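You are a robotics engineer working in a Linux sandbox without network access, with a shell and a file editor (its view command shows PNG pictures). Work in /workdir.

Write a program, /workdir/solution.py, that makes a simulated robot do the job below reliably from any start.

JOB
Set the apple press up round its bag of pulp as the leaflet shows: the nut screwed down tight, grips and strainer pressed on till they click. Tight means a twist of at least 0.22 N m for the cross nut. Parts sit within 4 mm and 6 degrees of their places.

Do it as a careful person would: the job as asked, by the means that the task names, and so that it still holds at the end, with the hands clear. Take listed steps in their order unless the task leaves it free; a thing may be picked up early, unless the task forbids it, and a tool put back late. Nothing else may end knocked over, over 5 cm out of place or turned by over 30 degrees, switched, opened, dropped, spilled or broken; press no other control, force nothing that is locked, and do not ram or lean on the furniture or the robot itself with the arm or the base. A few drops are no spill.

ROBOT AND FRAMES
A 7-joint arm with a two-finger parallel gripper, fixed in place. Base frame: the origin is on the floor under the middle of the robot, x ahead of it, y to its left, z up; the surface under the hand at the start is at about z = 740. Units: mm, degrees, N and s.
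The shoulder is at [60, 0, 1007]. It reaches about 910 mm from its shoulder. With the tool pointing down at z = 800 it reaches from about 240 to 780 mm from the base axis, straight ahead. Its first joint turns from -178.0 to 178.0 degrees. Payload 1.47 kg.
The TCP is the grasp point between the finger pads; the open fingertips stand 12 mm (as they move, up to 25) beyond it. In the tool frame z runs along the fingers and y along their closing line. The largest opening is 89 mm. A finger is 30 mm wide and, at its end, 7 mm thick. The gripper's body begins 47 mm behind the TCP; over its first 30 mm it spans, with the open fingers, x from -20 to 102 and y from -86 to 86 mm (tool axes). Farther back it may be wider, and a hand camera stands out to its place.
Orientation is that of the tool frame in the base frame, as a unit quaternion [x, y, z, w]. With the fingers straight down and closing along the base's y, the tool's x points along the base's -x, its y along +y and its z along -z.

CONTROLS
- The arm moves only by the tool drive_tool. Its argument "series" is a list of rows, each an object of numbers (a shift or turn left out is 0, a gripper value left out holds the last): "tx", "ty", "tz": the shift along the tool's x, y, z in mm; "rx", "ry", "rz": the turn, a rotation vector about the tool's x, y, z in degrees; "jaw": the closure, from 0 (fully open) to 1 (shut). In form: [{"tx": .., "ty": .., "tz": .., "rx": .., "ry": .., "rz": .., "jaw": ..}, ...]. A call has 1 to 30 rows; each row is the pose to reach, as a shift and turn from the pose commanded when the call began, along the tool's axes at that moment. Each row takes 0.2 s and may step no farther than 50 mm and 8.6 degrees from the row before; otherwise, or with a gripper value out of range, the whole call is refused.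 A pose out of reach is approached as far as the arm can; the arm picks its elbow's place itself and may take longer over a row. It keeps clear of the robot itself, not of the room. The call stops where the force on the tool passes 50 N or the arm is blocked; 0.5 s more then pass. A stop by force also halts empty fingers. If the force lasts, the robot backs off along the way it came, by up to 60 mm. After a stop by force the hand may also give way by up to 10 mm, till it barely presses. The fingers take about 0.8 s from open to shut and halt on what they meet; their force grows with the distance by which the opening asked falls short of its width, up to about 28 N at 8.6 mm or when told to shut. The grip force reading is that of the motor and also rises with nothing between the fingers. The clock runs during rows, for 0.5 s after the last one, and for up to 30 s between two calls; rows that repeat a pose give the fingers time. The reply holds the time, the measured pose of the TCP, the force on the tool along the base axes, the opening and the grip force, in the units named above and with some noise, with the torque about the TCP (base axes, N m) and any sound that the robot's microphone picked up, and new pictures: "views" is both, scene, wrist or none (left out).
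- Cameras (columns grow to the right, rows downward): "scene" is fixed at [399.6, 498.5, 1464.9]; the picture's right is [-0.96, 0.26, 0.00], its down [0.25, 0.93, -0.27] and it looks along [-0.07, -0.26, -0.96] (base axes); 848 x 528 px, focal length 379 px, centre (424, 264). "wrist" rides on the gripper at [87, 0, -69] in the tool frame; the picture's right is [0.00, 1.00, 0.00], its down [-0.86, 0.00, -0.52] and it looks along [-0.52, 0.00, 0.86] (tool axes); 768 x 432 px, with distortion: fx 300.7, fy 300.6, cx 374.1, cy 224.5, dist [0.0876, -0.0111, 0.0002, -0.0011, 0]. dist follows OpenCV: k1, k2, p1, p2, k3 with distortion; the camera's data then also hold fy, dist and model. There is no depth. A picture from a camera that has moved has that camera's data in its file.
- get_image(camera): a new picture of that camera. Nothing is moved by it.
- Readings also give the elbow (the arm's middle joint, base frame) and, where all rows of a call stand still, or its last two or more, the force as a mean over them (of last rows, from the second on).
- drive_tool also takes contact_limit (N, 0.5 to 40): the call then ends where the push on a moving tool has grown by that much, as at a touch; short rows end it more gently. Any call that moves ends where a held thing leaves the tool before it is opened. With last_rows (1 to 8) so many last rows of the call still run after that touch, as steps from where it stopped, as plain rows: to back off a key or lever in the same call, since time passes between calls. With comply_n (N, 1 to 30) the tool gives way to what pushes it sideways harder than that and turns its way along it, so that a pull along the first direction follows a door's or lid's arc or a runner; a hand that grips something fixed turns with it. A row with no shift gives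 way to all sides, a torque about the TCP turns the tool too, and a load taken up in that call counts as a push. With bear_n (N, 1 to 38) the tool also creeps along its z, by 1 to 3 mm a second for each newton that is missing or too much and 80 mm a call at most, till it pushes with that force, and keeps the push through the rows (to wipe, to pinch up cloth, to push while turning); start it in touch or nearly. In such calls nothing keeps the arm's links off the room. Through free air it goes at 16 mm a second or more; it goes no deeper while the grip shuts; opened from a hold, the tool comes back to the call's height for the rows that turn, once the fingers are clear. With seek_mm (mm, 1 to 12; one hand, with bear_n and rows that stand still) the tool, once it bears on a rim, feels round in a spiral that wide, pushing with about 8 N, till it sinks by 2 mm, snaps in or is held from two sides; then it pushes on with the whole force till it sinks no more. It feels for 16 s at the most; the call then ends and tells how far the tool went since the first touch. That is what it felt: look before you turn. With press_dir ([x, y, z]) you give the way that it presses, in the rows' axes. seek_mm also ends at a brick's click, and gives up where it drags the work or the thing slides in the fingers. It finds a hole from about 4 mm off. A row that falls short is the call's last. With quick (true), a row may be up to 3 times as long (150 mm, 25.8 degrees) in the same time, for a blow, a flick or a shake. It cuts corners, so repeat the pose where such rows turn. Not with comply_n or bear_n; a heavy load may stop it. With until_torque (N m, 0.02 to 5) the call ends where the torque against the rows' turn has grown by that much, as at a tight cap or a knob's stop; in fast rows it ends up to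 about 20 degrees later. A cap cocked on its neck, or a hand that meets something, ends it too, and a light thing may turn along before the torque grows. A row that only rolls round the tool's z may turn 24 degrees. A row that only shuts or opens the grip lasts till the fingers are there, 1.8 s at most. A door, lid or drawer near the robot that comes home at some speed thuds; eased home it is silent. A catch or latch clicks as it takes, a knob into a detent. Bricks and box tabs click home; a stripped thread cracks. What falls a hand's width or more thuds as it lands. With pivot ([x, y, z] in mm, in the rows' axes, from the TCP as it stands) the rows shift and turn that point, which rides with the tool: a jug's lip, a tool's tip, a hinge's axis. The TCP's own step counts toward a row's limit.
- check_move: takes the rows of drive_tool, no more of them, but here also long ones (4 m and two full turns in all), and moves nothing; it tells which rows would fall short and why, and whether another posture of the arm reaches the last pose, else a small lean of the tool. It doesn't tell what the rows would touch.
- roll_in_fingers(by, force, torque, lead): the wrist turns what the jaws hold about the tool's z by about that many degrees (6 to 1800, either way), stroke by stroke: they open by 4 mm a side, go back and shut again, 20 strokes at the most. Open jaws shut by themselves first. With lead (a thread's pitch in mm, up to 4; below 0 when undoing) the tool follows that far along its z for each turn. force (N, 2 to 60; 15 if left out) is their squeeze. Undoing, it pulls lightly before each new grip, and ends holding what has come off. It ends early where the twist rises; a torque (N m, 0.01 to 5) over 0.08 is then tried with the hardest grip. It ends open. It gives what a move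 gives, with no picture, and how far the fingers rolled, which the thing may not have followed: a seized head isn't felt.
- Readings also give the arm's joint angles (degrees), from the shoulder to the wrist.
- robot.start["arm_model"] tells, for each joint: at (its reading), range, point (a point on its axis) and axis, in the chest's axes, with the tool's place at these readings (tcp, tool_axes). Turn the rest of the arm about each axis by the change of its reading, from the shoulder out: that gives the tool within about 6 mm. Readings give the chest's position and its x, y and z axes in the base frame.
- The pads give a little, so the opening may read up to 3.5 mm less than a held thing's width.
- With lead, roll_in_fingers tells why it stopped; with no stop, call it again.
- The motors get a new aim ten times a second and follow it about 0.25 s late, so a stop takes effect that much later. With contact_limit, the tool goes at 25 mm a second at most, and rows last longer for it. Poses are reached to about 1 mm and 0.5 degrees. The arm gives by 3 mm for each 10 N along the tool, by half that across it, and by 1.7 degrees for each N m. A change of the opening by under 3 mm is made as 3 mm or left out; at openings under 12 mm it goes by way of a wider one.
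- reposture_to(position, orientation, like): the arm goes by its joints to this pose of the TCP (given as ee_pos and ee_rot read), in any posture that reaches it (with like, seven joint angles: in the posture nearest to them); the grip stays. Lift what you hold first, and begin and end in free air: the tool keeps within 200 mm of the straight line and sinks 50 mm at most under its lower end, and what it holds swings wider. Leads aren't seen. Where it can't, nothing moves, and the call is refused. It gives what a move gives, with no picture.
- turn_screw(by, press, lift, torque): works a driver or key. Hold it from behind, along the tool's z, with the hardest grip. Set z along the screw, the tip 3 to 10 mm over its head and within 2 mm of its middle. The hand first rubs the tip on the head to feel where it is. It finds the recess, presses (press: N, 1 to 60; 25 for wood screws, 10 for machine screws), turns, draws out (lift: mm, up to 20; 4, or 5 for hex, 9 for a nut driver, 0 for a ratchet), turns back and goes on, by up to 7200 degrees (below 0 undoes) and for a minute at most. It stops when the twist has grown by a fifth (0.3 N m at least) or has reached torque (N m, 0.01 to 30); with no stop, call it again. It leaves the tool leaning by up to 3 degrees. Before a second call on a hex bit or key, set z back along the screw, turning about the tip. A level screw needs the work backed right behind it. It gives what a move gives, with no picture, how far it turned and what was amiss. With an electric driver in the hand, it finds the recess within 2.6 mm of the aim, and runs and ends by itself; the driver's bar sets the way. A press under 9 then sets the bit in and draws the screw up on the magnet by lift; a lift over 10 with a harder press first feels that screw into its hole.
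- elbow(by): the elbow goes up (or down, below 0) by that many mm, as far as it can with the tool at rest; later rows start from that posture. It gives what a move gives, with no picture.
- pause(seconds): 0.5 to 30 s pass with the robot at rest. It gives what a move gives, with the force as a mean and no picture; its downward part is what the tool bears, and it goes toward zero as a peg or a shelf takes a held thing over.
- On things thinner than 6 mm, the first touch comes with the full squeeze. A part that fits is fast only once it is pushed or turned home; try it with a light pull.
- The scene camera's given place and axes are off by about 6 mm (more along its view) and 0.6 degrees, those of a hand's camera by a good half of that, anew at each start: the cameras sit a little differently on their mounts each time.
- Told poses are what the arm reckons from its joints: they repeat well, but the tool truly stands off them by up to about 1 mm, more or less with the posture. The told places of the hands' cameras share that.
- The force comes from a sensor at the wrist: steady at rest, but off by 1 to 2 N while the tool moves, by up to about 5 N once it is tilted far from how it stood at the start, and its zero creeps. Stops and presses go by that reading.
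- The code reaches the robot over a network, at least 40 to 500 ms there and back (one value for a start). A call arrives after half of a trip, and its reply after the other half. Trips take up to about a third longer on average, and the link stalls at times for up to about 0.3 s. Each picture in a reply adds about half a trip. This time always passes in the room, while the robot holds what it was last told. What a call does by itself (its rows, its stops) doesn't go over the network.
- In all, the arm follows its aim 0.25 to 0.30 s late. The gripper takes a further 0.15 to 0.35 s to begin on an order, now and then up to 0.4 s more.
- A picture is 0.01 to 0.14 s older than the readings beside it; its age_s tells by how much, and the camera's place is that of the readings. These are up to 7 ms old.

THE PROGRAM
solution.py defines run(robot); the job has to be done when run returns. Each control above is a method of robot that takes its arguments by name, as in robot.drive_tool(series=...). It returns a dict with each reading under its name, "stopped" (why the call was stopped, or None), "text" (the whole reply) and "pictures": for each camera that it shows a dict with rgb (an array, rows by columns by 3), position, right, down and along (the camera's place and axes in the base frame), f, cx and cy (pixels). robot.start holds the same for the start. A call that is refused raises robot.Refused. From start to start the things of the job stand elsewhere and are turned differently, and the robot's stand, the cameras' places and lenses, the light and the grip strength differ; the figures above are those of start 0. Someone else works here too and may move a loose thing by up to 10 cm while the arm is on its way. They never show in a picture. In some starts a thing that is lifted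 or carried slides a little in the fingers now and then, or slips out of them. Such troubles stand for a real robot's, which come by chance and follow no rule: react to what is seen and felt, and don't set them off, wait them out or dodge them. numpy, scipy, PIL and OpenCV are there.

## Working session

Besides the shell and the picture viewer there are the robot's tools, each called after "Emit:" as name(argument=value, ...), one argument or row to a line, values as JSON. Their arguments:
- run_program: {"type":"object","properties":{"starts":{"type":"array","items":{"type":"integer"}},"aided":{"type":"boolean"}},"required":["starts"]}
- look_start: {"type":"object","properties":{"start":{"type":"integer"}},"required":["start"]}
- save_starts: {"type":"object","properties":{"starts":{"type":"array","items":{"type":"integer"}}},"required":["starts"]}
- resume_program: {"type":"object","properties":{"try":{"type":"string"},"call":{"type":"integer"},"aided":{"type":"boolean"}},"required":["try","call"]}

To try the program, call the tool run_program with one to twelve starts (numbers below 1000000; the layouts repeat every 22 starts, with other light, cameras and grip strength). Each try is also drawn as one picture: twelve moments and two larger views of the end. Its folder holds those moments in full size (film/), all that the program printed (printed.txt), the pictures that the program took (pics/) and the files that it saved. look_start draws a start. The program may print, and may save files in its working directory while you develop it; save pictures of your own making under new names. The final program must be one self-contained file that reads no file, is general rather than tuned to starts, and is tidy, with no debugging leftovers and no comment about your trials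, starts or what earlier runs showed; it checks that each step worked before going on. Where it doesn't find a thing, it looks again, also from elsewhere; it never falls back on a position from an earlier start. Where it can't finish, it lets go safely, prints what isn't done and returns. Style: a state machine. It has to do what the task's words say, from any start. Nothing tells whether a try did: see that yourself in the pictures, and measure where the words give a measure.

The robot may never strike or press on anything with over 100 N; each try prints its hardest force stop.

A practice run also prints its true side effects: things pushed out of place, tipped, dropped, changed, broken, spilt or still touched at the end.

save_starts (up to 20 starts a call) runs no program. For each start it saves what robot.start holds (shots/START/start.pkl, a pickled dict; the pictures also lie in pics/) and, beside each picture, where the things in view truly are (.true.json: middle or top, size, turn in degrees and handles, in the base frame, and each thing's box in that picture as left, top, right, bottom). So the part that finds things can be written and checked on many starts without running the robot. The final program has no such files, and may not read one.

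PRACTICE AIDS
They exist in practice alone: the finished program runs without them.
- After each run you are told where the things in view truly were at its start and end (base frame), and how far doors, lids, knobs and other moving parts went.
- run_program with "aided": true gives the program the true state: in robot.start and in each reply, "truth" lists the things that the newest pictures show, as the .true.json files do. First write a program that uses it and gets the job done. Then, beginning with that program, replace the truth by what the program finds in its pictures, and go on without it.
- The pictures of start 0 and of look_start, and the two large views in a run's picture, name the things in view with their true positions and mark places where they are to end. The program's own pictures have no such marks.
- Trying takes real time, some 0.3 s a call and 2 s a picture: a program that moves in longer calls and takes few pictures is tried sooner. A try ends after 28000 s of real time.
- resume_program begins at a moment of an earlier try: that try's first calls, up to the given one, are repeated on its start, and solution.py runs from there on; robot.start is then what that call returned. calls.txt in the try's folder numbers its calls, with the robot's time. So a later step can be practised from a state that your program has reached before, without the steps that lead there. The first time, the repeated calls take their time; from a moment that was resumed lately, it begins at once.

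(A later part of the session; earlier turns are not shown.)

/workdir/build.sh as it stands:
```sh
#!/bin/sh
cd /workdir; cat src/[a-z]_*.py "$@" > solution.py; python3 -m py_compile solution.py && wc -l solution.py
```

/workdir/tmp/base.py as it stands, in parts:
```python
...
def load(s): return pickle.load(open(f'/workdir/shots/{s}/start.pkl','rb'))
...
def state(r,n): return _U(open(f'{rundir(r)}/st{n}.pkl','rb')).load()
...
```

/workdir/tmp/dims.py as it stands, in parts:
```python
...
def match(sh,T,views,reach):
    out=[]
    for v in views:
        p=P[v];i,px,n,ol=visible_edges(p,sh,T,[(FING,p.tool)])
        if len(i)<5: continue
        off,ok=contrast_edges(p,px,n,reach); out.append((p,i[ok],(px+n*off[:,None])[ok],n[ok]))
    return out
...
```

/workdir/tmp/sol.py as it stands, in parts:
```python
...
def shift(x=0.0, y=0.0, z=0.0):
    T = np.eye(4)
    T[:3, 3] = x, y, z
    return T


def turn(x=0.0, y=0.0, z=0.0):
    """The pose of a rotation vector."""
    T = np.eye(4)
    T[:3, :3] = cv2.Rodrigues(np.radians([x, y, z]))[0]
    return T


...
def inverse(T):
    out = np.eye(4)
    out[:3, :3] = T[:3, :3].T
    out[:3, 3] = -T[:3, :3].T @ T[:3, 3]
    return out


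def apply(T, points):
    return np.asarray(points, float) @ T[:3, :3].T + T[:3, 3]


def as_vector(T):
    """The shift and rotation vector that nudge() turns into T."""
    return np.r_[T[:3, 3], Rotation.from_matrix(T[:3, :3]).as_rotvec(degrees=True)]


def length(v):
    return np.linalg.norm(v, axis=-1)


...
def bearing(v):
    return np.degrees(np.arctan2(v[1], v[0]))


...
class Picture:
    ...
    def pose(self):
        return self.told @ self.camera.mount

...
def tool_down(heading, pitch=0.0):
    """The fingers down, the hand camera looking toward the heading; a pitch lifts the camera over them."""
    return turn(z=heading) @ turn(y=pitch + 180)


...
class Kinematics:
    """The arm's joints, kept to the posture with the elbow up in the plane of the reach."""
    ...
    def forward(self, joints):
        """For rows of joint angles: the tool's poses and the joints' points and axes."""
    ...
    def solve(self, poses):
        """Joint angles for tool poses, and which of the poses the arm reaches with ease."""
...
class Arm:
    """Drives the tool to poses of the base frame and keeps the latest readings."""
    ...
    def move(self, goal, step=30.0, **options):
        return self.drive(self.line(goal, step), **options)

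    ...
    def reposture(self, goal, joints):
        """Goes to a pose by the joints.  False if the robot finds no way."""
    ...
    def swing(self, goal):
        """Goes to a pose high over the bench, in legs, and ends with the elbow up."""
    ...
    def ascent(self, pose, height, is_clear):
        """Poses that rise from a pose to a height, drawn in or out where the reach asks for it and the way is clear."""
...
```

```bash
cd /workdir; grep -l "would meet" runs/0*/log.txt; for r in 027_start86 027_start73 027_start67; do echo == $r; grep -n -B6 -A3 "would meet" runs/$r/log.txt | head -30 | cut -c1-200; done; ls runs/027_start86 | grep -v "^look\|^st"; head -c 1500 runs/027_start86/calls.txt
```

```text
runs/018_start7/log.txt
runs/023_start54/log.txt
runs/026_start67/log.txt
runs/027_start67/log.txt
runs/027_start73/log.txt
runs/027_start86/log.txt
== 027_start86
669-   hold 0.85 0 [-0.8 0.2 1.2 0.0 -0.5 -0.1]
670-   press [0.20 0.09 -0.02 0.00 -0.01 0.01]
671-   frame [0.00 0.00 0.00 0.00 0.00 0.00] [0.00 0.00 0.00 0.00 0.00 0.00]
672-lower #725 t1528 w1881
673-   lowered 0 0.05 True [0.00 0.00]
674-release #726 t1532 w1884
675:      drive_tool.out of reach, approached as far as the arm can: row 5 (row 5: the arm would meet the robot's body; short by 20.0 mm and 0.0 degrees)
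676-   TROUBLE the arm was stopped on its way
677-recover #728 t1535 w1886
678:      drive_tool.out of reach, approached as far as the arm can: row 5 (row 5: the arm would meet the robot's body; short by 7.0 mm and 0.0 degrees)
679-   TROUBLE the arm was stopped on its way
680-recover #731 t1540 w1888
681:      drive_tool.out of reach, approached as far as the arm can: row 2 (row 2: the arm would meet the robot's body; short by 6.0 mm and 0.0 degrees)
682-   TROUBLE the arm was stopped on its way
683-recover #734 t1545 w1891
684:      drive_tool.out of reach, approached as far as the arm can: row 2 (row 2: the arm would meet the robot's body; short by 6.0 mm and 0.0 degrees)
685-   TROUBLE the arm was stopped on its way
686-recover #737 t1549 w1893
687:      drive_tool.out of reach, approached as far as the arm can: row 1 (row 1: the arm would meet the robot's body; short by 3.0 mm and 0.0 degrees)
688-   TROUBLE the arm was stopped on its way
689-recover #740 t1553 w1895
690:      drive_tool.out of reach, approached as far as the arm can: row 1 (row 1: the arm would meet the robot's body; short by 3.0 mm and 0.0 degrees)
691-   TROUBLE the arm was stopped on its way
692-recover #743 t1557 w1897
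693:      drive_tool.out of reach, approached as far as the arm can: row 1 (row 1: the arm would meet the robot's body; short by 3.0 mm and 0.0 degrees)
694-   TROUBLE the arm was stopped on its way
695-recover #746 t1561 w1899
696:      drive_tool.out of reach, approached as far as the arm can: row 1 (row 1: the arm would meet the robot's body; short by 3.0 mm and 0.0 degrees)
697-   TROUBLE the arm was stopped on its way
698-recover #749 t1565 w1901
== 027_start73
414-search #446 t944 w1316
415-      look 450
416-      look 453
417-      look 456
418-      look 459
419-      REFUSED reposture_to it found no way there; nothing moved
420:      drive_tool.out of reach, approached as far as the arm can: row 5 (row 5: the arm would meet the robot's body; short by 10.0 mm and 1.0 degrees)
421-   TROUBLE the arm was stopped on its way
422-recover #462 t968 w1333
423:      drive_tool.out of reach, approached as far as the arm can: row 4 (row 4: the arm would meet the robot's body; short by 5.0 mm and 0.0 degrees)
424-   TROUBLE the arm was stopped on its way
425-recover #464 t971 w1335
426:      drive_tool.out of reach, approached as far as the arm can: row 2 (row 2: the arm would meet the robot's body; short by 8.0 mm and 0.0 degrees)
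427-   TROUBLE the arm was stopped on its way
428-recover #466 t974 w1337
429:      drive_tool.out of reach, approached as far as the arm can: row 2 (row 2: the arm would meet the robot's body; short by 8.0 mm and 0.0 degrees)
430-   TROUBLE the arm was stopped on its way
431-recover #468 t977 w1338
432:      drive_tool.out of reach, approached as far as the arm can: row 2 (row 2: the arm would meet the robot's body; short by 8.0 mm and 0.0 degrees)
433-   TROUBLE the arm was stopped on its way
434-recover #470 t980 w1340
435:      drive_tool.out of reach, approached as far as the arm can: row 2 (row 2: the arm would meet the robot's body; short by 8.0 mm and 0.0 degrees)
436-   TROUBLE the arm was stopped on its way
437-recover #472 t982 w1341
438:      drive_tool.out of reach, approached as far as the arm can: row 2 (row 2: the arm would meet the robot's body; short by 8.0 mm and 0.0 degrees)
439-   TROUBLE the arm was stopped on its way
440-recover #474 t985 w1343
441-give_up #474 t985 w1343
442:      drive_tool.out of reach, approached as far as the arm can: row 2 (row 2: the arm would meet the robot's body; short by 8.0 mm and 0.0 degrees)
== 027_start67
343-      look 379
344-   press [-0.34 -0.47 -0.17 0.03 0.15 -0.08]
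345-   placed 0.79 [0.13 -0.20 -0.58 -0.16 -0.16 -0.00]
346-plan #379 t756 w1052
347-   plan nut tip it upright 3.51 [64.5 436.6 754.0] [-58.0 -2.9 24.1] [-0.50 -0.87]
348-approach #379 t756 w1052
349:      drive_tool.out of reach, approached as far as the arm can: row 4 (row 4: the arm would meet the robot's body; short by 20.0 mm and 0.0 degrees)
350-   TROUBLE the arm was stopped on its way
351-recover #382 t763 w1057
352-search #385 t768 w1061
calls.txt
film
film.png
log.txt
pics
printed.txt
solution.py
1 0.4 s get_image
2 4.2 s reposture_to
3 5.4 s drive_tool
4 6.4 s drive_tool
5 8.6 s reposture_to
6 9.8 s drive_tool
7 10.8 s drive_tool
8 12.8 s reposture_to
9 14.0 s drive_tool
10 15.0 s drive_tool
11 17.1 s reposture_to
12 18.3 s drive_tool
13 19.3 s drive_tool
14 21.4 s reposture_to
15 22.6 s drive_tool
16 23.7 s drive_tool
17 34.6 s reposture_to
18 37.1 s drive_tool
19 38.1 s drive_tool
20 39.9 s drive_tool
21 42.5 s reposture_to
22 43.9 s drive_tool
23 44.9 s drive_tool
24 46.5 s drive_tool
25 50.4 s reposture_to
26 51.7 s drive_tool
27 52.7 s drive_tool
28 54.4 s drive_tool
29 57.1 s reposture_to
30 58.5 s drive_tool
31 59.5 s drive_tool
32 90.8 s drive_tool
33 94.8 s reposture_to
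34 97.0 s drive_tool
35 98.0 s drive_tool
36 100.2 s drive_tool
37 101.4 s drive_tool
38 102.6 s drive_tool
39 105.4 s drive_tool
40 106.8 s drive_tool
41 108.2 s drive_tool
42 110.5 s drive_tool
43 111.5 s drive_tool
44 115.6 s drive_tool
45 118.4 s reposture_to
46 120.7 s drive_tool
47 121.7 s drive_tool
48 124.1 s drive_tool
49 125.3 s drive_tool
50 126.5 s drive_tool
51 130.9 s drive_tool
52 131.9 s drive_tool
53 134.0 s drive_tool
54 135.2 s drive_tool
55 136.4 s drive_tool
56 139.0 s drive_tool
57 140.4 s drive_tool
58 142.6 s drive_tool
59 143.6 s drive_tool
60 146.8 s drive_tool
61 148.9 s reposture_to
62 151.1 s drive_tool
63 152.1 s drive_tool
64 154.1 s drive_tool
65 155.3 s drive_tool
66 158.1 s drive_tool
67 159.5 s drive_tool
68 160.9 s drive_tool
69 163.4 s drive_tool
70 164.4 
```

```bash
cd /workdir/tmp; cat > t1.py <<'E'
from base import *
K=Kinematics(load(0))
for r,n in (('027_start86',728),('027_start86',749),('027_start73',462),('027_start73',472),('027_start67',382)):
    s=state(r,n);a=s['aim'];j,ok=K.solve(a);_,pts,ax=K.forward(j)
    print(r,n,a[:3,3],'z',a[:3,2],'x',a[:3,0],j[0],ok)
    print('   elbow',pts[0,3],'wrist',pts[0,5],'last',pts[0,6],'cam',apply(a,[93,0,-79]))
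print(K.points,K.range)
E
python3 t1.py; ls ../shots | head -30; ls ../start0/pics
```

```text
027_start86 728 [342.5  98.2 814.3] z [-0. -0. -1.] x [-1. -0.  0.] [  19.22  -16.11    0.    162.35   -0.31   33.95 -160.62] [ True]
   elbow [  30.75  -10.05 1303.01] wrist [ 271.35   73.84 1061.31] last [342.71  98.81 964.1 ] cam [249.66  98.33 893.49]
027_start86 749 [342.5  98.9 860.2] z [-0. -0. -1.] x [-1. -0.  0.] [  19.35  -24.1     0.    159.31   -0.19   45.09 -160.62] [ True]
   elbow [  -7.75  -23.64 1295.85] wrist [ 271.85   74.54 1107.35] last [ 343.01   99.51 1010.  ] cam [249.82  99.03 939.57]
027_start73 462 [-162.4  365.5 1168.8] z [-0.28  0.45 -0.85] x [-0.44  0.73  0.53] [121.01 -32.73   0.   126.33   0.82  54.36  -0.43] [False]
   elbow [ 118.75  -97.83 1281.82] wrist [ -59.89  199.34 1337.71] last [-120.    298.32 1295.8 ] cam [-180.58  397.63 1285.11]
027_start73 472 [-162.8  365.2 1193. ] z [-0.28  0.45 -0.85] x [-0.44  0.73  0.53] [121.08 -31.83   0.   121.7    0.73  58.09  -0.28] [False]
   elbow [ 116.64  -94.05 1283.57] wrist [ -60.12  199.14 1361.9 ] last [-120.4   298.02 1320.  ] cam [-180.98  397.33 1309.31]
027_start67 382 [  84.8  381.7 1107. ] z [ 0.49  0.71 -0.5 ] x [0.29 0.41 0.87] [103.31 -49.25   0.   154.7  -63.35  46.19  83.18] [ True]
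   elbow [ 103.11 -182.52 1238.  ] wrist [  22.31  158.87 1221.45] last [  10.86  274.77 1181.42] cam [  72.37  363.03 1226.95]
[[  59.9    0.1 1007. ]
 [  59.9    0.1 1007. ]
 [  50.9  -10.4 1299.7]
 [  84.6   29.8 1302.1]
 [ 296.   281.7 1425.4]
 [ 296.   281.7 1425.4]
 [ 344.8  339.8 1328.4]] [[-175.  175.]
 [-116.  118.]
 [-175.  175.]
 [  -3.  181.]
 [-175.  175.]
 [ -95.  178.]
 [-175.  175.]]
0
1
10
11
12
13
14
15
16
17
18
19
2
20
21
22
23
24
25
26
27
28
29
3
30
31
32
33
34
35
000_scene.json
000_scene.png
000_wrist.json
000_wrist.png
```

View /workdir/runs/027_start86/film.png

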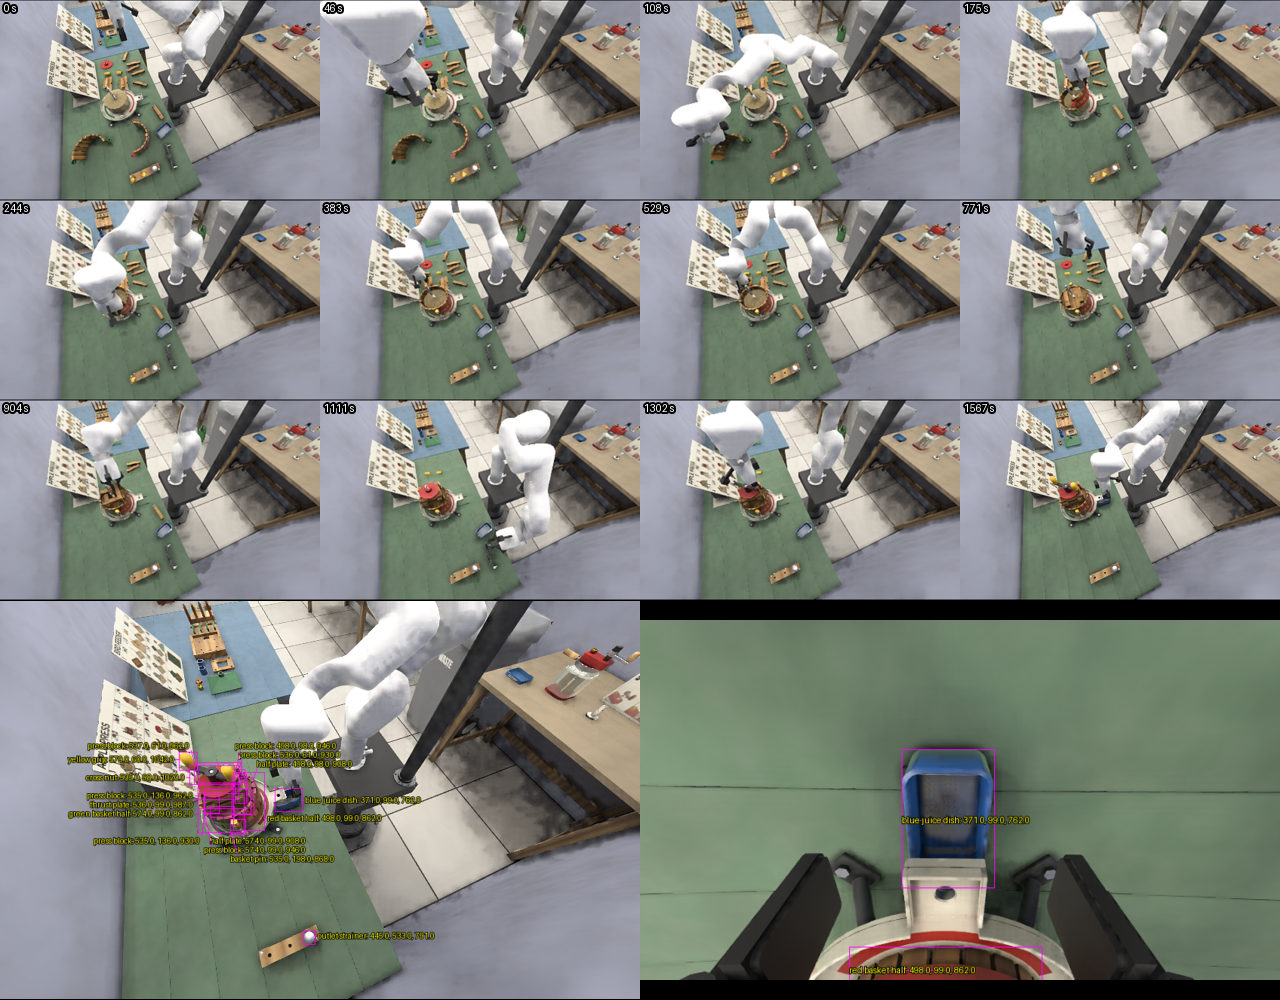

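```bash
cd /workdir; cat > dev/probe.py <<'E'


import pickle
def run(robot):
    arm=Arm(robot);K=arm.kinematics;out=[]
    def chk(poses):
        rows=[dict(zip(arm.ROW_KEYS,map(float,as_vector(inverse(arm.aim)@p)))) for p in poses]
        try: r=robot.check_move(series=rows);t=r['text']
        except robot.Refused as e: t='REFUSED '+str(e)
        out.append((np.array(poses),t,arm.joints.copy()))
        if len(out)<12: print(t)
    def at(b,r,z,h,p): return shift(*K.shoulder[:2])@turn(z=b)@shift(r,0,z)@tool_down(h,p)
    for h in range(0,360,45):
        for p in (0,30,-30,58):
            g=at(50,480,1230,h,p);j,ok=K.solve(g)
            if not ok[0] or not arm.reposture(g,j[0]): continue
            for z in (780,860,940,1020,1100,1180):
                chk([at(50,r,z,h,p) for r in np.linspace(440,150,30)])
            for r in (330,420,520,650):
                for z in (800,1000,1170):
                    chk([at(b,r,z,h,p) for b in np.linspace(62,149,30)])
    pickle.dump(out,open('probe.pkl','wb'))
E
./build.sh dev/probe.py
```

```text
2102 solution.py
```

Emit:
run_program(
  starts=[0],
)

```text
start 0: the program ran to its end; ended at 177 s after 399 calls; force stops 0; side effects: none; picture: runs/028_start0/film.png
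truly, at the start (base frame, mm): half plate middle [560.0, 166.0, 758.0], turned -46.0 degrees; half plate middle [661.0, 284.0, 758.0], turned -40.0 degrees; press block middle [625.0, -126.0, 752.0], turned -44.0 degrees; press block middle [406.0, 147.0, 752.0], turned 43.0 degrees; press block middle [455.0, 83.0, 752.0], turned 26.0 degrees; press block middle [506.0, 27.0, 752.0], turned 60.0 degrees; press block middle [569.0, -12.0, 752.0], turned 39.0 degrees; press block middle [653.0, -59.0, 752.0], turned -41.0 degrees; thrust plate middle [784.0, 105.0, 753.0], turned 94.0 degrees; blue juice dish middle [199.0, 344.0, 762.0], turned 48.0 degrees; green basket half middle [584.0, 580.0, 792.0], turned 68.0 degrees; red basket half middle [232.0, 512.0, 792.0], turned 116.0 degrees; basket pin middle [117.0, 659.0, 795.0], turned -45.0 degrees; basket pin middle [156.0, 698.0, 795.0], turned -45.0 degrees; cross nut middle [10.0, 684.0, 755.0], turned 72.0 degrees; outlet strainer middle [79.0, 621.0, 791.0], turned -45.0 degrees
truly, at the end (base frame, mm): half plate middle [560.0, 166.0, 758.0], turned -46.0 degrees; half plate middle [661.0, 284.0, 758.0], turned -40.0 degrees; press block middle [625.0, -126.0, 752.0], turned -44.0 degrees; press block middle [406.0, 147.0, 752.0], turned 43.0 degrees; press block middle [455.0, 83.0, 752.0], turned 26.0 degrees; press block middle [506.0, 27.0, 752.0], turned 60.0 degrees; press block middle [569.0, -12.0, 752.0], turned 39.0 degrees; press block middle [653.0, -59.0, 752.0], turned -41.0 degrees; thrust plate middle [784.0, 105.0, 753.0], turned 94.0 degrees; blue juice dish middle [199.0, 344.0, 762.0], turned 48.0 degrees; green basket half middle [584.0, 580.0, 792.0], turned 68.0 degrees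; red basket half middle [232.0, 512.0, 792.0], turned 116.0 degrees; basket pin middle [117.0, 659.0, 795.0], turned -45.0 degrees; basket pin middle [156.0, 698.0, 795.0], turned -45.0 degrees; cross nut middle [10.0, 684.0, 755.0], turned 72.0 degrees; outlet strainer middle [79.0, 621.0, 791.0], turned -45.0 degrees
would fall short: row 25, 26, 27, 28, 29, 30 (row 25: joint 4 at its end (1 is at the shoulder); short by 6.0 mm and 0.0 degrees; another posture of the arm reaches the last pose)
every row is in reach
every row is in reach
every row is in reach
every row is in reach
every row is in reach
would fall short: row 23, 24, 25, 26, 27, 28, 29, 30 (row 23: the arm would meet the robot's body; short by 15.0 mm and 3.0 degrees; no clear posture reaches the last pose from here; it does with the tool turned by [4.0, -15.0, 0.0] degrees about the base axes)
would fall short: row 22, 23, 24, 25, 26, 27, 28, 29, 30 (row 22: the arm would meet the robot's body; short by 16.0 mm and 3.0 degrees; no clear posture reaches the last pose from here; it does with the tool turned by [4.0, -15.0, 0.0] degrees about the base axes)
would fall short: row 21, 23, 24, 25, 26, 27, 28, 29, 30 (row 21: the arm would meet the robot's body; short by 8.0 mm and 1.0 degrees; no clear posture reaches the last pose from here; it does with the tool turned by [4.0, -15.0, 0.0] degrees about the base axes)
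every row is in reach
would fall short: row 29 (row 29: the arm would meet the robot's body; short by 11.0 mm and 2.0 degrees; another posture of the arm reaches the last pose)
```

```bash
cd /workdir/tmp; cat > t1.py <<'E'
from base import *
import re,collections
K=Kinematics(load(0))
D=pickle.load(open('../runs/028_start0/probe.pkl','rb'))
print(collections.Counter(re.sub(r'[-\d.]+','',t.split('(row')[-1].split(';')[0]) for _,t,_ in D))
rows=[]
for poses,t,j0 in D:
    m=re.match(r'would fall short: row ([\d, ]+) \(row (\d+): (.*?);',t)
    if m and 'body' in m.group(3):
        k=int(m.group(2))-1
        j,ok=K.solve(poses[k]);_,pts,ax=K.forward(j)
        T=poses[k];b=bearing(T[:3,3]-K.shoulder);r=length((T[:3,3]-K.shoulder)[:2])
        radial=abs(bearing(poses[0][:3,3]-K.shoulder)-50)<1
        cam=apply(T,[93,0,-79]);
        print('R' if radial else 'B',k,'b%.0f r%.0f z%.0f'%(b,r,T[2,3]),'tz',(turn(z=-b)@T)[:3,2],'tx',(turn(z=-b)@T)[:3,0],ok[0],j[0].round(),'camr %.0f camz %.0f'%(length((cam-K.shoulder)[:2]),cam[2]),'wr %.0f wz %.0f'%(length((pts[0,5]-K.shoulder)[:2]),pts[0,5,2]),'mast %.0f'%length(np.linspace(pts[0,3,:2],pts[0,5,:2],20)-K.MAST).min()) if radial else None
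E
python3 t1.py | cut -c1-230
```

```text
Counter({'every row is in reach': 184, " : the arm would meet the robot's body": 158, ' : joint  at its end ( is at the shoulder)': 16, ' : the arm is stretched': 13, ' : joint ,  at its end ( is at the shoulder)': 7})
R 29 b50 r150 z940 tz [ 0.35  0.35 -0.87] tx [-0.61 -0.61 -0.5 ] True [ -9. -95.   0. 177.  30. 104.  82.] camr 107 camz 962 wr 32 wz 1159 mast 130
R 29 b50 r150 z860 tz [ 0.  0. -1.] tx [ 0. -1. -0.] False [ 50. -79.   0. 183.   0.  76.  90.] camr 176 camz 939 wr 74 wz 1107 mast 233
R 29 b50 r150 z940 tz [ 0.  0. -1.] tx [ 0. -1. -0.] True [ 50. -76.   0. 169.   0.  87.  90.] camr 176 camz 1019 wr 74 wz 1187 mast 233
R 29 b50 r150 z780 tz [ 0.    0.5  -0.87] tx [-0.   -0.87 -0.5 ] False [ 18. -32.   0. 182.  33.  52.  33.] camr 192 camz 802 wr 129 wz 1026 mast 205
R 29 b50 r150 z940 tz [ 0.35 -0.35 -0.87] tx [ 0.61 -0.61  0.5 ] True [109. -95.   0. 177. -30. 104.  98.] camr 181 camz 1055 wr 32 wz 1159 mast 206
R 20 b50 r240 z860 tz [ 0.6  -0.6  -0.53] tx [ 0.37 -0.37  0.85] False [ 99. -40.   0. 183. -66.  68. 139.] camr 228 camz 981 wr 120 wz 1039 mast 156
R 27 b50 r170 z940 tz [ 0.6  -0.6  -0.53] tx [ 0.37 -0.37  0.85] False [139. -71.   0. 180. -41. 113. 132.] camr 158 camz 1061 wr 89 wz 1114 mast 144
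R 16 b50 r280 z780 tz [ 0.5   0.   -0.87] tx [ 0.87 -0.    0.5 ] False [ 50.  -3.   0. 187.  -0. -34.   0.] camr 321 camz 895 wr 91 wz 956 mast 234
R 12 b50 r320 z860 tz [ 0.85 -0.   -0.53] tx [ 0.53 -0.    0.85] False [ 50.  17.   0. 186.  -0. -82.  -0.] camr 302 camz 981 wr 71 wz 926 mast 240
R 15 b50 r290 z940 tz [ 0.85 -0.   -0.53] tx [ 0.53 -0.    0.85] False [  50. -104.    0.  204.    0.   22.   -0.] camr 272 camz 1061 wr 54 wz 1005 mast 233
R 25 b50 r190 z1020 tz [ 0.85 -0.   -0.53] tx [ 0.53 -0.    0.85] False [-130. -102.    0.  166.   -0.  173.  180.] camr 172 camz 1141 wr 21 wz 1215 mast 233
R 29 b50 r150 z940 tz [ 0.35  0.35 -0.87] tx [0.61 0.61 0.5 ] True [ -9. -95.   0. 177.  30. 104. -98.] camr 181 camz 1055 wr 32 wz 1159 mast 131
R 19 b50 r250 z780 tz [ 0.6   0.6  -0.53] tx [0.37 0.37 0.85] True [   8.   -3.    0.  175.   87.   58. -170.] camr 238 camz 901 wr 164 wz 974 mast 259
R 29 b50 r150 z1020 tz [ 0.6   0.6  -0.53] tx [0.37 0.37 0.85] False [ -51.  -70.    0.  166.   38.  130. -134.] camr 138 camz 1141 wr 91 wz 1195 mast 32
R 29 b50 r150 z860 tz [-0. -0. -1.] tx [ 0.  1. -0.] False [ 50. -79.   0. 183.   0.  76. -90.] camr 176 camz 939 wr 74 wz 1107 mast 233
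R 29 b50 r150 z940 tz [-0. -0. -1.] tx [ 0.  1. -0.] True [ 50. -76.   0. 169.   0.  87. -90.] camr 176 camz 1019 wr 74 wz 1187 mast 233
R 29 b50 r150 z940 tz [ 0.35 -0.35 -0.87] tx [-0.61  0.61 -0.5 ] True [109. -95.   0. 177. -30. 104. -82.] camr 107 camz 962 wr 32 wz 1159 mast 206
```

```bash
cd /workdir/tmp; sed -i "s/ if radial else None/ if not radial and ok[0] else None/" t1.py; python3 t1.py | cut -c1-200 | head -70; ls ../runs/027_start86/film ../runs/027_start86/pics | head -40; cat ../runs/027_start86/printed.txt | tail -5
```

```text
Counter({'every row is in reach': 184, " : the arm would meet the robot's body": 158, ' : joint  at its end ( is at the shoulder)': 16, ' : the arm is stretched': 13, ' : joint ,  at its end ( is at t
B 19 b119 r330 z1000 tz [ 0.35  0.35 -0.87] tx [-0.61 -0.61 -0.5 ] True [104. -43.   0. 155.  31.  57. 105.] camr 259 camz 1022 wr 185 wz 1204 mast 127
B 19 b119 r330 z1170 tz [ 0.35  0.35 -0.87] tx [-0.61 -0.61 -0.5 ] True [100. -41.   0. 126.  27.  81. 115.] camr 259 camz 1192 wr 184 wz 1367 mast 138
B 29 b149 r520 z800 tz [-0.   -0.85 -0.53] tx [-0.   -0.53  0.85] True [170.  40.   0. 101. -55.  77. 142.] camr 520 camz 921 wr 506 wz 982 mast 130
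B 13 b101 r330 z800 tz [ 0.35 -0.35 -0.87] tx [ 0.61 -0.61  0.5 ] True [106. -11.   0. 164. -76.  23. 120.] camr 360 camz 915 wr 220 wz 1033 mast 121
B 18 b116 r330 z1170 tz [ 0.85 -0.   -0.53] tx [ 0.53 -0.    0.85] True [116. -71.   0. 160.   0.  33.  -0.] camr 312 camz 1291 wr 81 wz 1236 mast 161
B 19 b119 r330 z1170 tz [ 0.35  0.35 -0.87] tx [0.61 0.61 0.5 ] True [100. -41.   0. 126.  27.  81. -65.] camr 360 camz 1285 wr 184 wz 1367 mast 138
B 20 b122 r330 z800 tz [ 0.6   0.6  -0.53] tx [0.37 0.37 0.85] True [  94.   -0.    0.  165.   96.   55. -161.] camr 318 camz 921 wr 218 wz 992 mast 160
B 20 b122 r330 z1000 tz [ 0.6   0.6  -0.53] tx [0.37 0.37 0.85] True [  90.  -45.    0.  164.   66.   65. -110.] camr 318 camz 1121 wr 166 wz 1153 mast 170
B 20 b122 r330 z1170 tz [ 0.6   0.6  -0.53] tx [0.37 0.37 0.85] True [ 85. -49.   0. 142.  58.  81. -88.] camr 318 camz 1291 wr 159 wz 1299 mast 183
B 25 b137 r330 z1000 tz [ 0.    0.85 -0.53] tx [0.   0.53 0.85] True [ 104.   -9.    0.  134.   46.   95. -136.] camr 330 camz 1121 wr 331 wz 1177 mast 126
B 25 b137 r330 z1170 tz [ 0.    0.85 -0.53] tx [0.   0.53 0.85] True [ 101.  -15.    0.  113.   49.  115. -118.] camr 330 camz 1291 wr 325 wz 1331 mast 136
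B 12 b98 r330 z800 tz [ 0.35 -0.35 -0.87] tx [-0.61  0.61 -0.5 ] True [103. -11.   0. 164. -76.  23. -60.] camr 259 camz 822 wr 220 wz 1033 mast 131
../runs/027_start86/film:
00_0s.png
01_46s.png
02_108s.png
03_175s.png
04_244s.png
05_383s.png
06_529s.png
07_771s.png
08_904s.png
09_1111s.png
10_1302s.png
11_1567s.png

../runs/027_start86/pics:
000_scene.json
000_scene.png
000_wrist.json
000_wrist.png
001_scene.json
001_scene.png
005_wrist.json
005_wrist.png
008_wrist.json
008_wrist.png
012_wrist.json
012_wrist.png
016_wrist.json
016_wrist.png
020_wrist.json
020_wrist.png
024_wrist.json
024_wrist.png
029_wrist.json
029_wrist.png
035_wrist.json
035_wrist.png
040_wrist.json
040_wrist.png
046_wrist.json
dish: the arm was stopped on its way
dish: the arm was stopped on its way
dish: the arm was stopped on its way
The hand couldn't be cleared: the arm was stopped on its way
Not done: dish, strainer
```

```bash
cd /workdir; cat > dev/probe.py <<'E'


import pickle
def run(robot):
    arm=Arm(robot);K=arm.kinematics;out=[]
    print(K.shoulder, robot.start['chest position'],robot.start['pictures']['scene']['position'])
    def chk(name,poses):
        rows=[dict(zip(arm.ROW_KEYS,map(float,as_vector(inverse(arm.aim)@p)))) for p in poses]
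        try: r=robot.check_move(series=rows);t=r['text']
        except robot.Refused as e: t='REFUSED '+str(e)
        print(name,t[:250])
    top=shift(342.5,98.2,1150)@tool_down(0);print(top[:3,0])
    arm.swing(top);print(arm.joints)
    chk('down',[shift(z=-z)@top for z in np.linspace(10,340,30)])
    arm.move(shift(z=-325)@top);print(arm.joints,arm.stopped,arm.pose[:3,3])
    chk('up',[shift(z=z)@arm.aim for z in np.linspace(5,150,30)])
    for dx in (-40,-20,20,40):
        chk('up%d'%dx,[shift(dx,0,z)@arm.aim for z in np.linspace(5,150,30)])
    arm.move(shift(z=100)@arm.aim,15);print(arm.joints,arm.stopped,arm.pose[:3,3])
E
./build.sh dev/probe.py
```

```text
2099 solution.py
```

Emit:
run_program(
  starts=[86],
)

```text
start 86: the program ran to its end; ended at 13 s after 9 calls; force stops 0; side effects: none; picture: runs/029_start86/film.png
truly, at the start (base frame, mm): half plate middle [481.0, -112.0, 758.0], turned -98.0 degrees; half plate middle [604.0, -157.0, 758.0], turned -100.0 degrees; press block middle [351.0, -60.0, 752.0], turned 142.0 degrees; press block middle [307.0, 228.0, 752.0], turned 101.0 degrees; press block middle [334.0, -182.0, 752.0], turned 4.0 degrees; press block middle [388.0, -423.0, 752.0], turned 60.0 degrees; press block middle [360.0, -246.0, 752.0], turned 14.0 degrees; press block middle [340.0, -302.0, 752.0], turned -4.0 degrees; thrust plate middle [576.0, -392.0, 753.0], turned -15.0 degrees; blue juice dish middle [318.0, 363.0, 762.0], turned 110.0 degrees; green basket half middle [740.0, 290.0, 792.0], turned -168.0 degrees; red basket half middle [466.0, 352.0, 792.0], turned 74.0 degrees; basket pin middle [499.0, 533.0, 795.0], turned -90.0 degrees; basket pin middle [554.0, 533.0, 795.0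], turned -90.0 degrees; cross nut middle [340.0, 513.0, 755.0], turned -96.0 degrees; outlet strainer middle [445.0, 533.0, 791.0], turned -90.0 degrees
truly, at the end (base frame, mm): half plate middle [481.0, -112.0, 758.0], turned -98.0 degrees; half plate middle [604.0, -157.0, 758.0], turned -100.0 degrees; press block middle [351.0, -60.0, 752.0], turned 142.0 degrees; press block middle [307.0, 228.0, 752.0], turned 101.0 degrees; press block middle [334.0, -182.0, 752.0], turned 4.0 degrees; press block middle [388.0, -423.0, 752.0], turned 60.0 degrees; press block middle [360.0, -246.0, 752.0], turned 14.0 degrees; press block middle [340.0, -302.0, 752.0], turned -4.0 degrees; thrust plate middle [576.0, -392.0, 753.0], turned -15.0 degrees; blue juice dish middle [318.0, 363.0, 762.0], turned 110.0 degrees; green basket half middle [740.0, 290.0, 792.0], turned -168.0 degrees; red basket half middle [466.0, 352.0, 792.0], turned 74.0 degrees; basket pin middle [499.0, 533.0, 795.0], turned -90.0 degrees; basket pin middle [554.0, 533.0, 795.0], turned -90.0 degrees; cross nut middle [340.0, 513.0, 755.0], turned -96.0 degrees; outlet strainer middle [445.0, 533.0, 791.0], turned -90.0 degrees
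[6.0000e+01 1.0000e-01 1.0069e+03] [-0.0, 0.1, 1006.9] [ 399.   497.5 1465.4]
[-1.0000000e+00  0.0000000e+00 -1.2246468e-16]
[  20.5  -31.7   -1.   115.7   -0.4   96.  -160.1]
down every row is in reach
[  21.3  -18.3   -2.4  161.9   -1.6   36.5 -159.9] None [343.2  97.8 825.1]
up every row is in reach
up-40 every row is in reach
up-20 every row is in reach
up20 every row is in reach
up40 every row is in reach
[  21.9  -31.8   -2.6  153.1   -1.8   58.6 -159.6] None [343.3  97.8 925.4]
```

```bash
cd /workdir; cat > dev/probe.py <<'E'


def run(robot):
    print(robot.start['text'][:1500])
    r=robot.check_move(series=[{'tz':-10.*k} for k in range(1,10)]);print(r['text'])
    r=robot.check_move(series=[{'tz':-10.*k,'tx':5.*k} for k in range(1,10)]);print(r['text'])
    r=robot.elbow(by=60);print(r['text'][:900])
    r=robot.check_move(series=[{'tz':-10.*k} for k in range(1,10)]);print(r['text'])
E
./build.sh dev/probe.py; sed -n '715,730p' runs/027_start86/calls.txt; ./lg 027_start86 690 727 400
```

```text
2088 solution.py
715 1515.4 s drive_tool
716 1519.8 s drive_tool
717 1520.8 s drive_tool
718 1522.7 s drive_tool
719 1523.9 s drive_tool
720 1525.1 s drive_tool
721 1528.5 s drive_tool
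722 1531.5 s drive_tool
723 1533.0 s drive_tool
724 1534.8 s drive_tool
725 1536.5 s pause
726 1538.0 s drive_tool
727 1540.2 s drive_tool
728 1541.9 s pause
729 1543.3 s drive_tool
730 1544.6 s drive_tool

inspect #697: | look 698 | press [-0.65 0.63 -0.27 -0.01 -0.09 0.10] | placed 0.93 [0.2 -0.1 1.2 -0.7 -0.2 -0.0] | nut back 0.20
plan #698: | plan dish fit it 1.91 [319.0 363.0 762.3] [28.0 0.0 22.0] [-0.00 -1.00]
approach #698: | look 701 | seen 0.79 [-0.77 -0.29 -0.03]
grasp #701: | grasp 56.10 56.00 [-0.19 -0.07 -0.51 -0.04 -0.04 0.06] [-0.30 -0.20 -0.30]
lift #706: | lifted 56.10 [-0.4 -0.1 -1.3] [0.02 -0.08 0.00] | look 709 | hold 0.76 0 [-0.9 0.0 1.0 0.0 -1.3 -0.1]
carry #709: | REFUSED reposture_to it found no way there; nothing moved | REFUSED reposture_to it found no way there; nothing moved | REFUSED reposture_to it found no way there; nothing moved | REFUSED reposture_to it found no way there; nothing moved
line_up #720: | look 721 | hold 0.85 0 [-0.8 0.2 1.2 0.0 -0.5 -0.1] | press [0.20 0.09 -0.02 0.00 -0.01 0.01] | frame [0.00 0.00 0.00 0.00 0.00 0.00] [0.00 0.00 0.00 0.00 0.00 0.00]
lower #725: | lowered 0 0.05 True [0.00 0.00]
release #726: | drive_tool.out of reach, approached as far as the arm can: row 5 (row 5: the arm would meet the robot's body; short by 20.0 mm and 0.0 degrees) | TROUBLE the arm was stopped on its way
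```

Emit:
resume_program(
  try="027_start86",
  call=728,
)

```text
start 86: the program ran to its end; ended at 1544 s after 4 calls; force stops 0; side effects: none; picture: runs/030_start86/film.png
truly, at the start (base frame, mm): half plate middle [481.0, -112.0, 758.0], turned -98.0 degrees; half plate middle [604.0, -157.0, 758.0], turned -100.0 degrees; press block middle [351.0, -60.0, 752.0], turned 142.0 degrees; press block middle [307.0, 228.0, 752.0], turned 101.0 degrees; press block middle [334.0, -182.0, 752.0], turned 4.0 degrees; press block middle [388.0, -423.0, 752.0], turned 60.0 degrees; press block middle [360.0, -246.0, 752.0], turned 14.0 degrees; press block middle [340.0, -302.0, 752.0], turned -4.0 degrees; thrust plate middle [576.0, -392.0, 753.0], turned -15.0 degrees; blue juice dish middle [318.0, 363.0, 762.0], turned 110.0 degrees; green basket half middle [740.0, 290.0, 792.0], turned -168.0 degrees; red basket half middle [466.0, 352.0, 792.0], turned 74.0 degrees; basket pin middle [499.0, 533.0, 795.0], turned -90.0 degrees; basket pin middle [554.0, 533.0, 795.0], turned -90.0 degrees; cross nut middle [340.0, 513.0, 755.0], turned -96.0 degrees; outlet strainer middle [445.0, 533.0, 791.0], turned -90.0 degrees
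truly, at the end (base frame, mm): half plate middle [498.0, 98.0, 908.0], turned 91.0 degrees; half plate middle [574.0, 99.0, 908.0], turned -89.0 degrees; press block middle [536.0, 61.0, 930.0], turned -179.0 degrees; press block middle [535.0, 136.0, 962.0], turned 1.0 degrees; press block middle [535.0, 136.0, 930.0], turned 1.0 degrees; press block middle [498.0, 98.0, 946.0], turned -89.0 degrees; press block middle [574.0, 99.0, 946.0], turned 91.0 degrees; press block middle [537.0, 61.0, 962.0], turned 1.0 degrees; thrust plate middle [536.0, 99.0, 987.0], turned 38.0 degrees; blue juice dish middle [371.0, 99.0, 762.0], turned -90.0 degrees; green basket half middle [574.0, 99.0, 862.0], turned -90.0 degrees; red basket half middle [498.0, 99.0, 862.0], turned 90.0 degrees; basket pin middle [535.0, 198.0, 868.0], turned 164.0 degrees; cross nut middle [535.0, 98.0, 1020.0], turned 139.0 degrees; outlet strainer middle [445.0, 533.0, 791.0], turned -90.0 degrees; yellow grip middle [579.0, 60.0, 1042.0], turned 66.0 degrees
clock: 1541.6
ee_pos: [342.2, 98.9, 858.0]
ee_rot: [-0.002, 1.0, -0.003, -0.004]
wrist_force: [-0.2, -0.4, -0.4]
mean force: [-0.25, -0.31, -0.31]
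torque: [0.04, -0.03, -0.01]
width: 72.1
grasp_force: 0.1
joint angles: [-25.9, -33.1, 47.3, 157.8, 30.8, 51.0, 175.4]
elbow: [-39.8, 91.1, 1272.0]
chest position: [-0.0, 0.1, 1006.9]
chest axes: [[1.0, 0.0, 0.0], [0.0, 1.0, 0.0], [0.0, 0.0, 1.0]]
would fall short: row 1, 2, 3, 4, 5, 6, 7, 8, 9 (row 1: the arm would meet the robot's body; short by 9.0 mm and 0.0 degrees; another posture of the arm reaches the last pose)
would fall short: row 1, 2, 3, 4, 5, 6, 7, 8, 9 (row 1: the arm would meet the robot's body; short by 11.0 mm and 0.0 degrees; another posture of the arm reaches the last pose)
clock: 1543.2
ee_pos: [342.2, 98.9, 858.0]
ee_rot: [-0.002, 1.0, -0.003, -0.004]
wrist_force: [-0.2, -0.4, -0.4]
torque: [0.05, -0.03, -0.01]
width: 72.1
grasp_force: 0.1
joint angles: [-25.9, -33.1, 47.3, 157.8, 30.8, 51.0, 175.4]
elbow: [-39.8, 91.1, 1272.0]
out of reach, approached as far as the arm can: row 1
chest position: [-0.0, 0.1, 1006.9]
chest axes: [[1.0, 0.0, 0.0], [0.0, 1.0, 0.0], [0.0, 0.0, 1.0]]
would fall short: row 1, 2, 3, 4, 5, 6, 7, 8, 9 (row 1: the arm would meet the robot's body; short by 9.0 mm and 0.0 degrees; another posture of the arm reaches the last pose)
```

```bash
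cd /workdir/tmp; cat > t1.py <<'E'
from base import *
K=Kinematics(load(0))
s=state('027_start86',709);d=s['d'];m=d['move']
print(K.solve(s['aim']))
for p in m.route: print((p@inverse(d['hold']))[:3,3],K.solve(p@inverse(d['hold'])))
g=shift(z=4)@m.route[0]@inverse(d['hold'])
a=Arm.__new__(Arm);a.kinematics=K
for p in a.ascent(g,1150,lambda t:True): print(p[:3,3],K.solve(p))
E
python3 t1.py; sed -n '703,716p' ../runs/027_start86/calls.txt; grep -c REFUSED ../runs/027*/log.txt
```

```text
(array([[ 52.62,   4.2 ,   0.  , 123.26,  -0.08,  52.56,  32.47]]), array([ True]))
[328.96  36.32 792.95] (array([[   7.58,  -16.61,    0.  ,  167.45,    0.39,   30.49, -172.64]]), array([False]))
[342.96  98.32 792.95] (array([[  18.96,  -10.81,    0.  ,  162.13,    0.91,   29.95, -161.71]]), array([ True]))
[342.96  98.32 783.95] (array([[  18.98,   -8.79,    0.  ,  162.35,    0.97,   27.7 , -161.77]]), array([ True]))
[328.96  36.32 796.95] (array([[   7.57,  -17.59,    0.  ,  167.31,    0.38,   31.6 , -172.63]]), array([False]))
[328.96  36.32 841.08] (array([[   7.54,  -26.92,    0.  ,  164.87,    0.29,   43.37, -172.55]]), array([False]))
[328.96  36.32 885.21] (array([[   7.53,  -33.51,    0.  ,  160.93,    0.25,   53.9 , -172.51]]), array([False]))
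[328.96  36.32 929.34] (array([[   7.51,  -37.66,    0.  ,  155.8 ,    0.22,   63.18, -172.47]]), array([False]))
[ 31.64  -3.7  973.47] (array([[-169.84, -108.58,    0.  ,  164.77,   -0.29,  122.51,   10.1 ]]), array([ True]))
[  51.47   -1.04 1017.61] (array([[-151.27, -102.93,    0.  ,  155.4 ,   -0.77,  126.38,   28.37]]), array([ True]))
[  51.47   -1.04 1061.74] (array([[-150.56,  -94.59,    0.  ,  146.83,   -0.79,  126.61,   29.07]]), array([ True]))
[  51.47   -1.04 1105.87] (array([[-151.33,  -86.98,    0.  ,  137.88,   -0.78,  127.95,   28.29]]), array([ True]))
[  51.47   -1.04 1150.  ] (array([[-150.93,  -79.75,    0.  ,  128.43,   -0.81,  130.17,   28.65]]), array([ True]))
[  51.47   -1.04 1150.  ] (array([[-150.93,  -79.75,    0.  ,  128.43,   -0.81,  130.17,   28.65]]), array([ True]))
703 1485.0 s drive_tool
704 1486.2 s drive_tool
705 1489.0 s drive_tool
706 1491.1 s drive_tool
707 1492.3 s drive_tool
708 1494.7 s drive_tool
709 1495.8 s drive_tool
710 1498.5 s drive_tool
711 1501.3 s reposture_to
712 1503.4 s drive_tool
713 1508.3 s drive_tool
714 1509.9 s drive_tool
715 1515.4 s drive_tool
716 1519.8 s drive_tool
../runs/027_start67/log.txt:1
../runs/027_start73/log.txt:1
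../runs/027_start78/log.txt:0
../runs/027_start79/log.txt:0
../runs/027_start80/log.txt:0
../runs/027_start81/log.txt:1
../runs/027_start82/log.txt:0
../runs/027_start83/log.txt:0
../runs/027_start84/log.txt:0
../runs/027_start85/log.txt:0
../runs/027_start86/log.txt:4
../runs/027_start87/log.txt:1
```

```bash
cd /workdir/tmp; cat > t1.py <<'E'
from base import *
import re,collections
K=Kinematics(load(0))
D=pickle.load(open('../runs/028_start0/probe.pkl','rb'))
X=[]
for poses,t,j0 in D:
    m=re.match(r'would fall short: row ([\d, ]+) \(row (\d+): (.*?);',t)
    first=int(m.group(2))-1 if m else 30
    if m and 'body' not in m.group(3): continue
    j,ok=K.solve(poses);_,pts,ax=K.forward(j)
    for k in range(min(first+1,30)):
        T=poses[k]
        if not (abs(j[k,1])<62 and j[k,3]<177): continue
        d=lambda p:length(p[...,:2]-K.MAST).min()
        X.append([k==first,d(np.linspace(pts[k,3],pts[k,5],9)),d(pts[k,5]),d(pts[k,6]),d(apply(T,[[0,0,-100],[0,0,0],[0,0,20]])),d(apply(T,[93,0,-79])),pts[k,5,2],ok[k]])
X=np.array(X);S=X[X[:,0]>0];G=X[X[:,0]==0]
print(len(S),len(G))
print(S[S[:,7]>0].round())
for a,b,c in ((120,120,100),(120,142,100),(120,142,120),(120,142,135),(120,142,150)):
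    f=lambda X:(X[:,1]>a)&(X[:,2]>b)&(X[:,3:6].min(1)>c)
    print(a,b,c,f(S).sum(),(~f(G)).sum())
print(np.sort(G[:,2])[:20].round(),np.sort(G[:,4])[:20].round())
E
python3 t1.py; cat tp.py
```

```text
138 8414
[[   1.  127.  127.  136.  129.  158. 1204.    1.]
 [   1.  138.  138.  136.  129.  158. 1367.    1.]
 [   1.  130.  334.  341.  294.  300.  982.    1.]
 [   1.  121.  123.  121.  146.  237. 1033.    1.]
 [   1.  138.  138.  136.  129.  143. 1367.    1.]
 [   1.  259.  360.  355.  332.  332.  974.    1.]
 [   1.  160.  167.  150.  120.  117.  992.    1.]
 [   1.  170.  170.  150.  120.  117. 1153.    1.]
 [   1.  183.  183.  150.  120.  117. 1299.    1.]
 [   1.  127.  185.  159.   97.   98. 1177.    1.]
 [   1.  136.  192.  159.   97.   98. 1331.    1.]
 [   1.  131.  134.  133.  158.   88. 1033.    1.]]
120 120 100 10 2310
120 142 100 6 2390
120 142 120 3 2421
120 142 135 3 2443
120 142 150 3 2477
[32. 32. 32. 43. 43. 43. 43. 43. 43. 53. 54. 54. 54. 54. 54. 54. 54. 54. 54. 54.] [ 97.  97.  97.  97.  98.  98.  98.  99.  99.  99.  99.  99. 101. 101. 101. 101. 101. 101. 103. 103.]
from base import *
rng=np.random.default_rng(0)
for s in map(int,sys.argv[3:]):
    site,K=true_site(s);pl=Planner(site,K);out=f'== {s} '
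    while site.missing('grip'):
        t=Thing('grip',site.press.pose@shift(rng.uniform(-270,100),rng.uniform(-500,560))@turn(z=rng.uniform(0,360))@RESTS['grip'][0])
        if length((t.centre-K.shoulder)[:2])<830 and all(gap(t,o)>15 for o in site.things()) and length((t.centre-site.press.centre)[:2])>190: site.loose.append(t)
    if site.missing('nut'): site.loose.append(Thing('nut',site.press.pose@shift(-200,300)))
    for i,st in enumerate(LEAFLET[:int(sys.argv[2])]):
        if 'NONE' in out: break
        t0=time.time();frame=st.frame(site.assembly)
        if i<int(sys.argv[1]):
            p=[p for p in site.loose if p.kind==st.kind][0];p.pose=frame@st.place;p.seat=st.place;site.loose.remove(p);site.fitted.append(p);continue
        out+='|'+st.kind[:2]
        for hop in range(4):
            parts=[p for p in site.loose if p.kind==st.kind]
            m=pl.next_move(parts,st.routes(frame),[])
            if m is None:
                out+=' NONE'+str([(apply(inverse(site.press.pose),p.centre)[:2].round().tolist(),round(length((p.centre-K.shoulder)[:2])),round(wrap(bearing(p.pose[:3,2 if p.kind=='grip' else 0])-bearing(p.centre-K.shoulder)))) for p in parts]);break
            a,b=m.part.pose@m.tool,m.route[-1]@m.tool;qa,qb=K.solve([a,b])[0]
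            f=lambda T:np.copysign(np.degrees(np.arccos(min(1,-T[2,2]))),T[2,0])
            out+=f' {m.purpose[0]}{m.cost:.0f}'+(f'({f(a):.0f},{f(b):.0f})' if abs(f(a))>25 and i<13 else '')
            tl=length(as_vector(inverse(m.pick)@m.tool)[3:])
            if tl>1: out+=f'<TILT{tl:.0f} r{length((m.part.centre-K.shoulder)[:2]):.0f}>'
            m.part.pose=m.route[-1]
            if m.purpose==FIT:
                m.part.pose=m.part.pose@shift(z=-st.proud)
                m.part.seat=st.seat_of(m.part,frame);site.loose.remove(m.part);site.fitted.append(m.part);break
        if time.time()-t0>15: out+=f' t{time.time()-t0:.0f}'
    print(out,flush=True)
```

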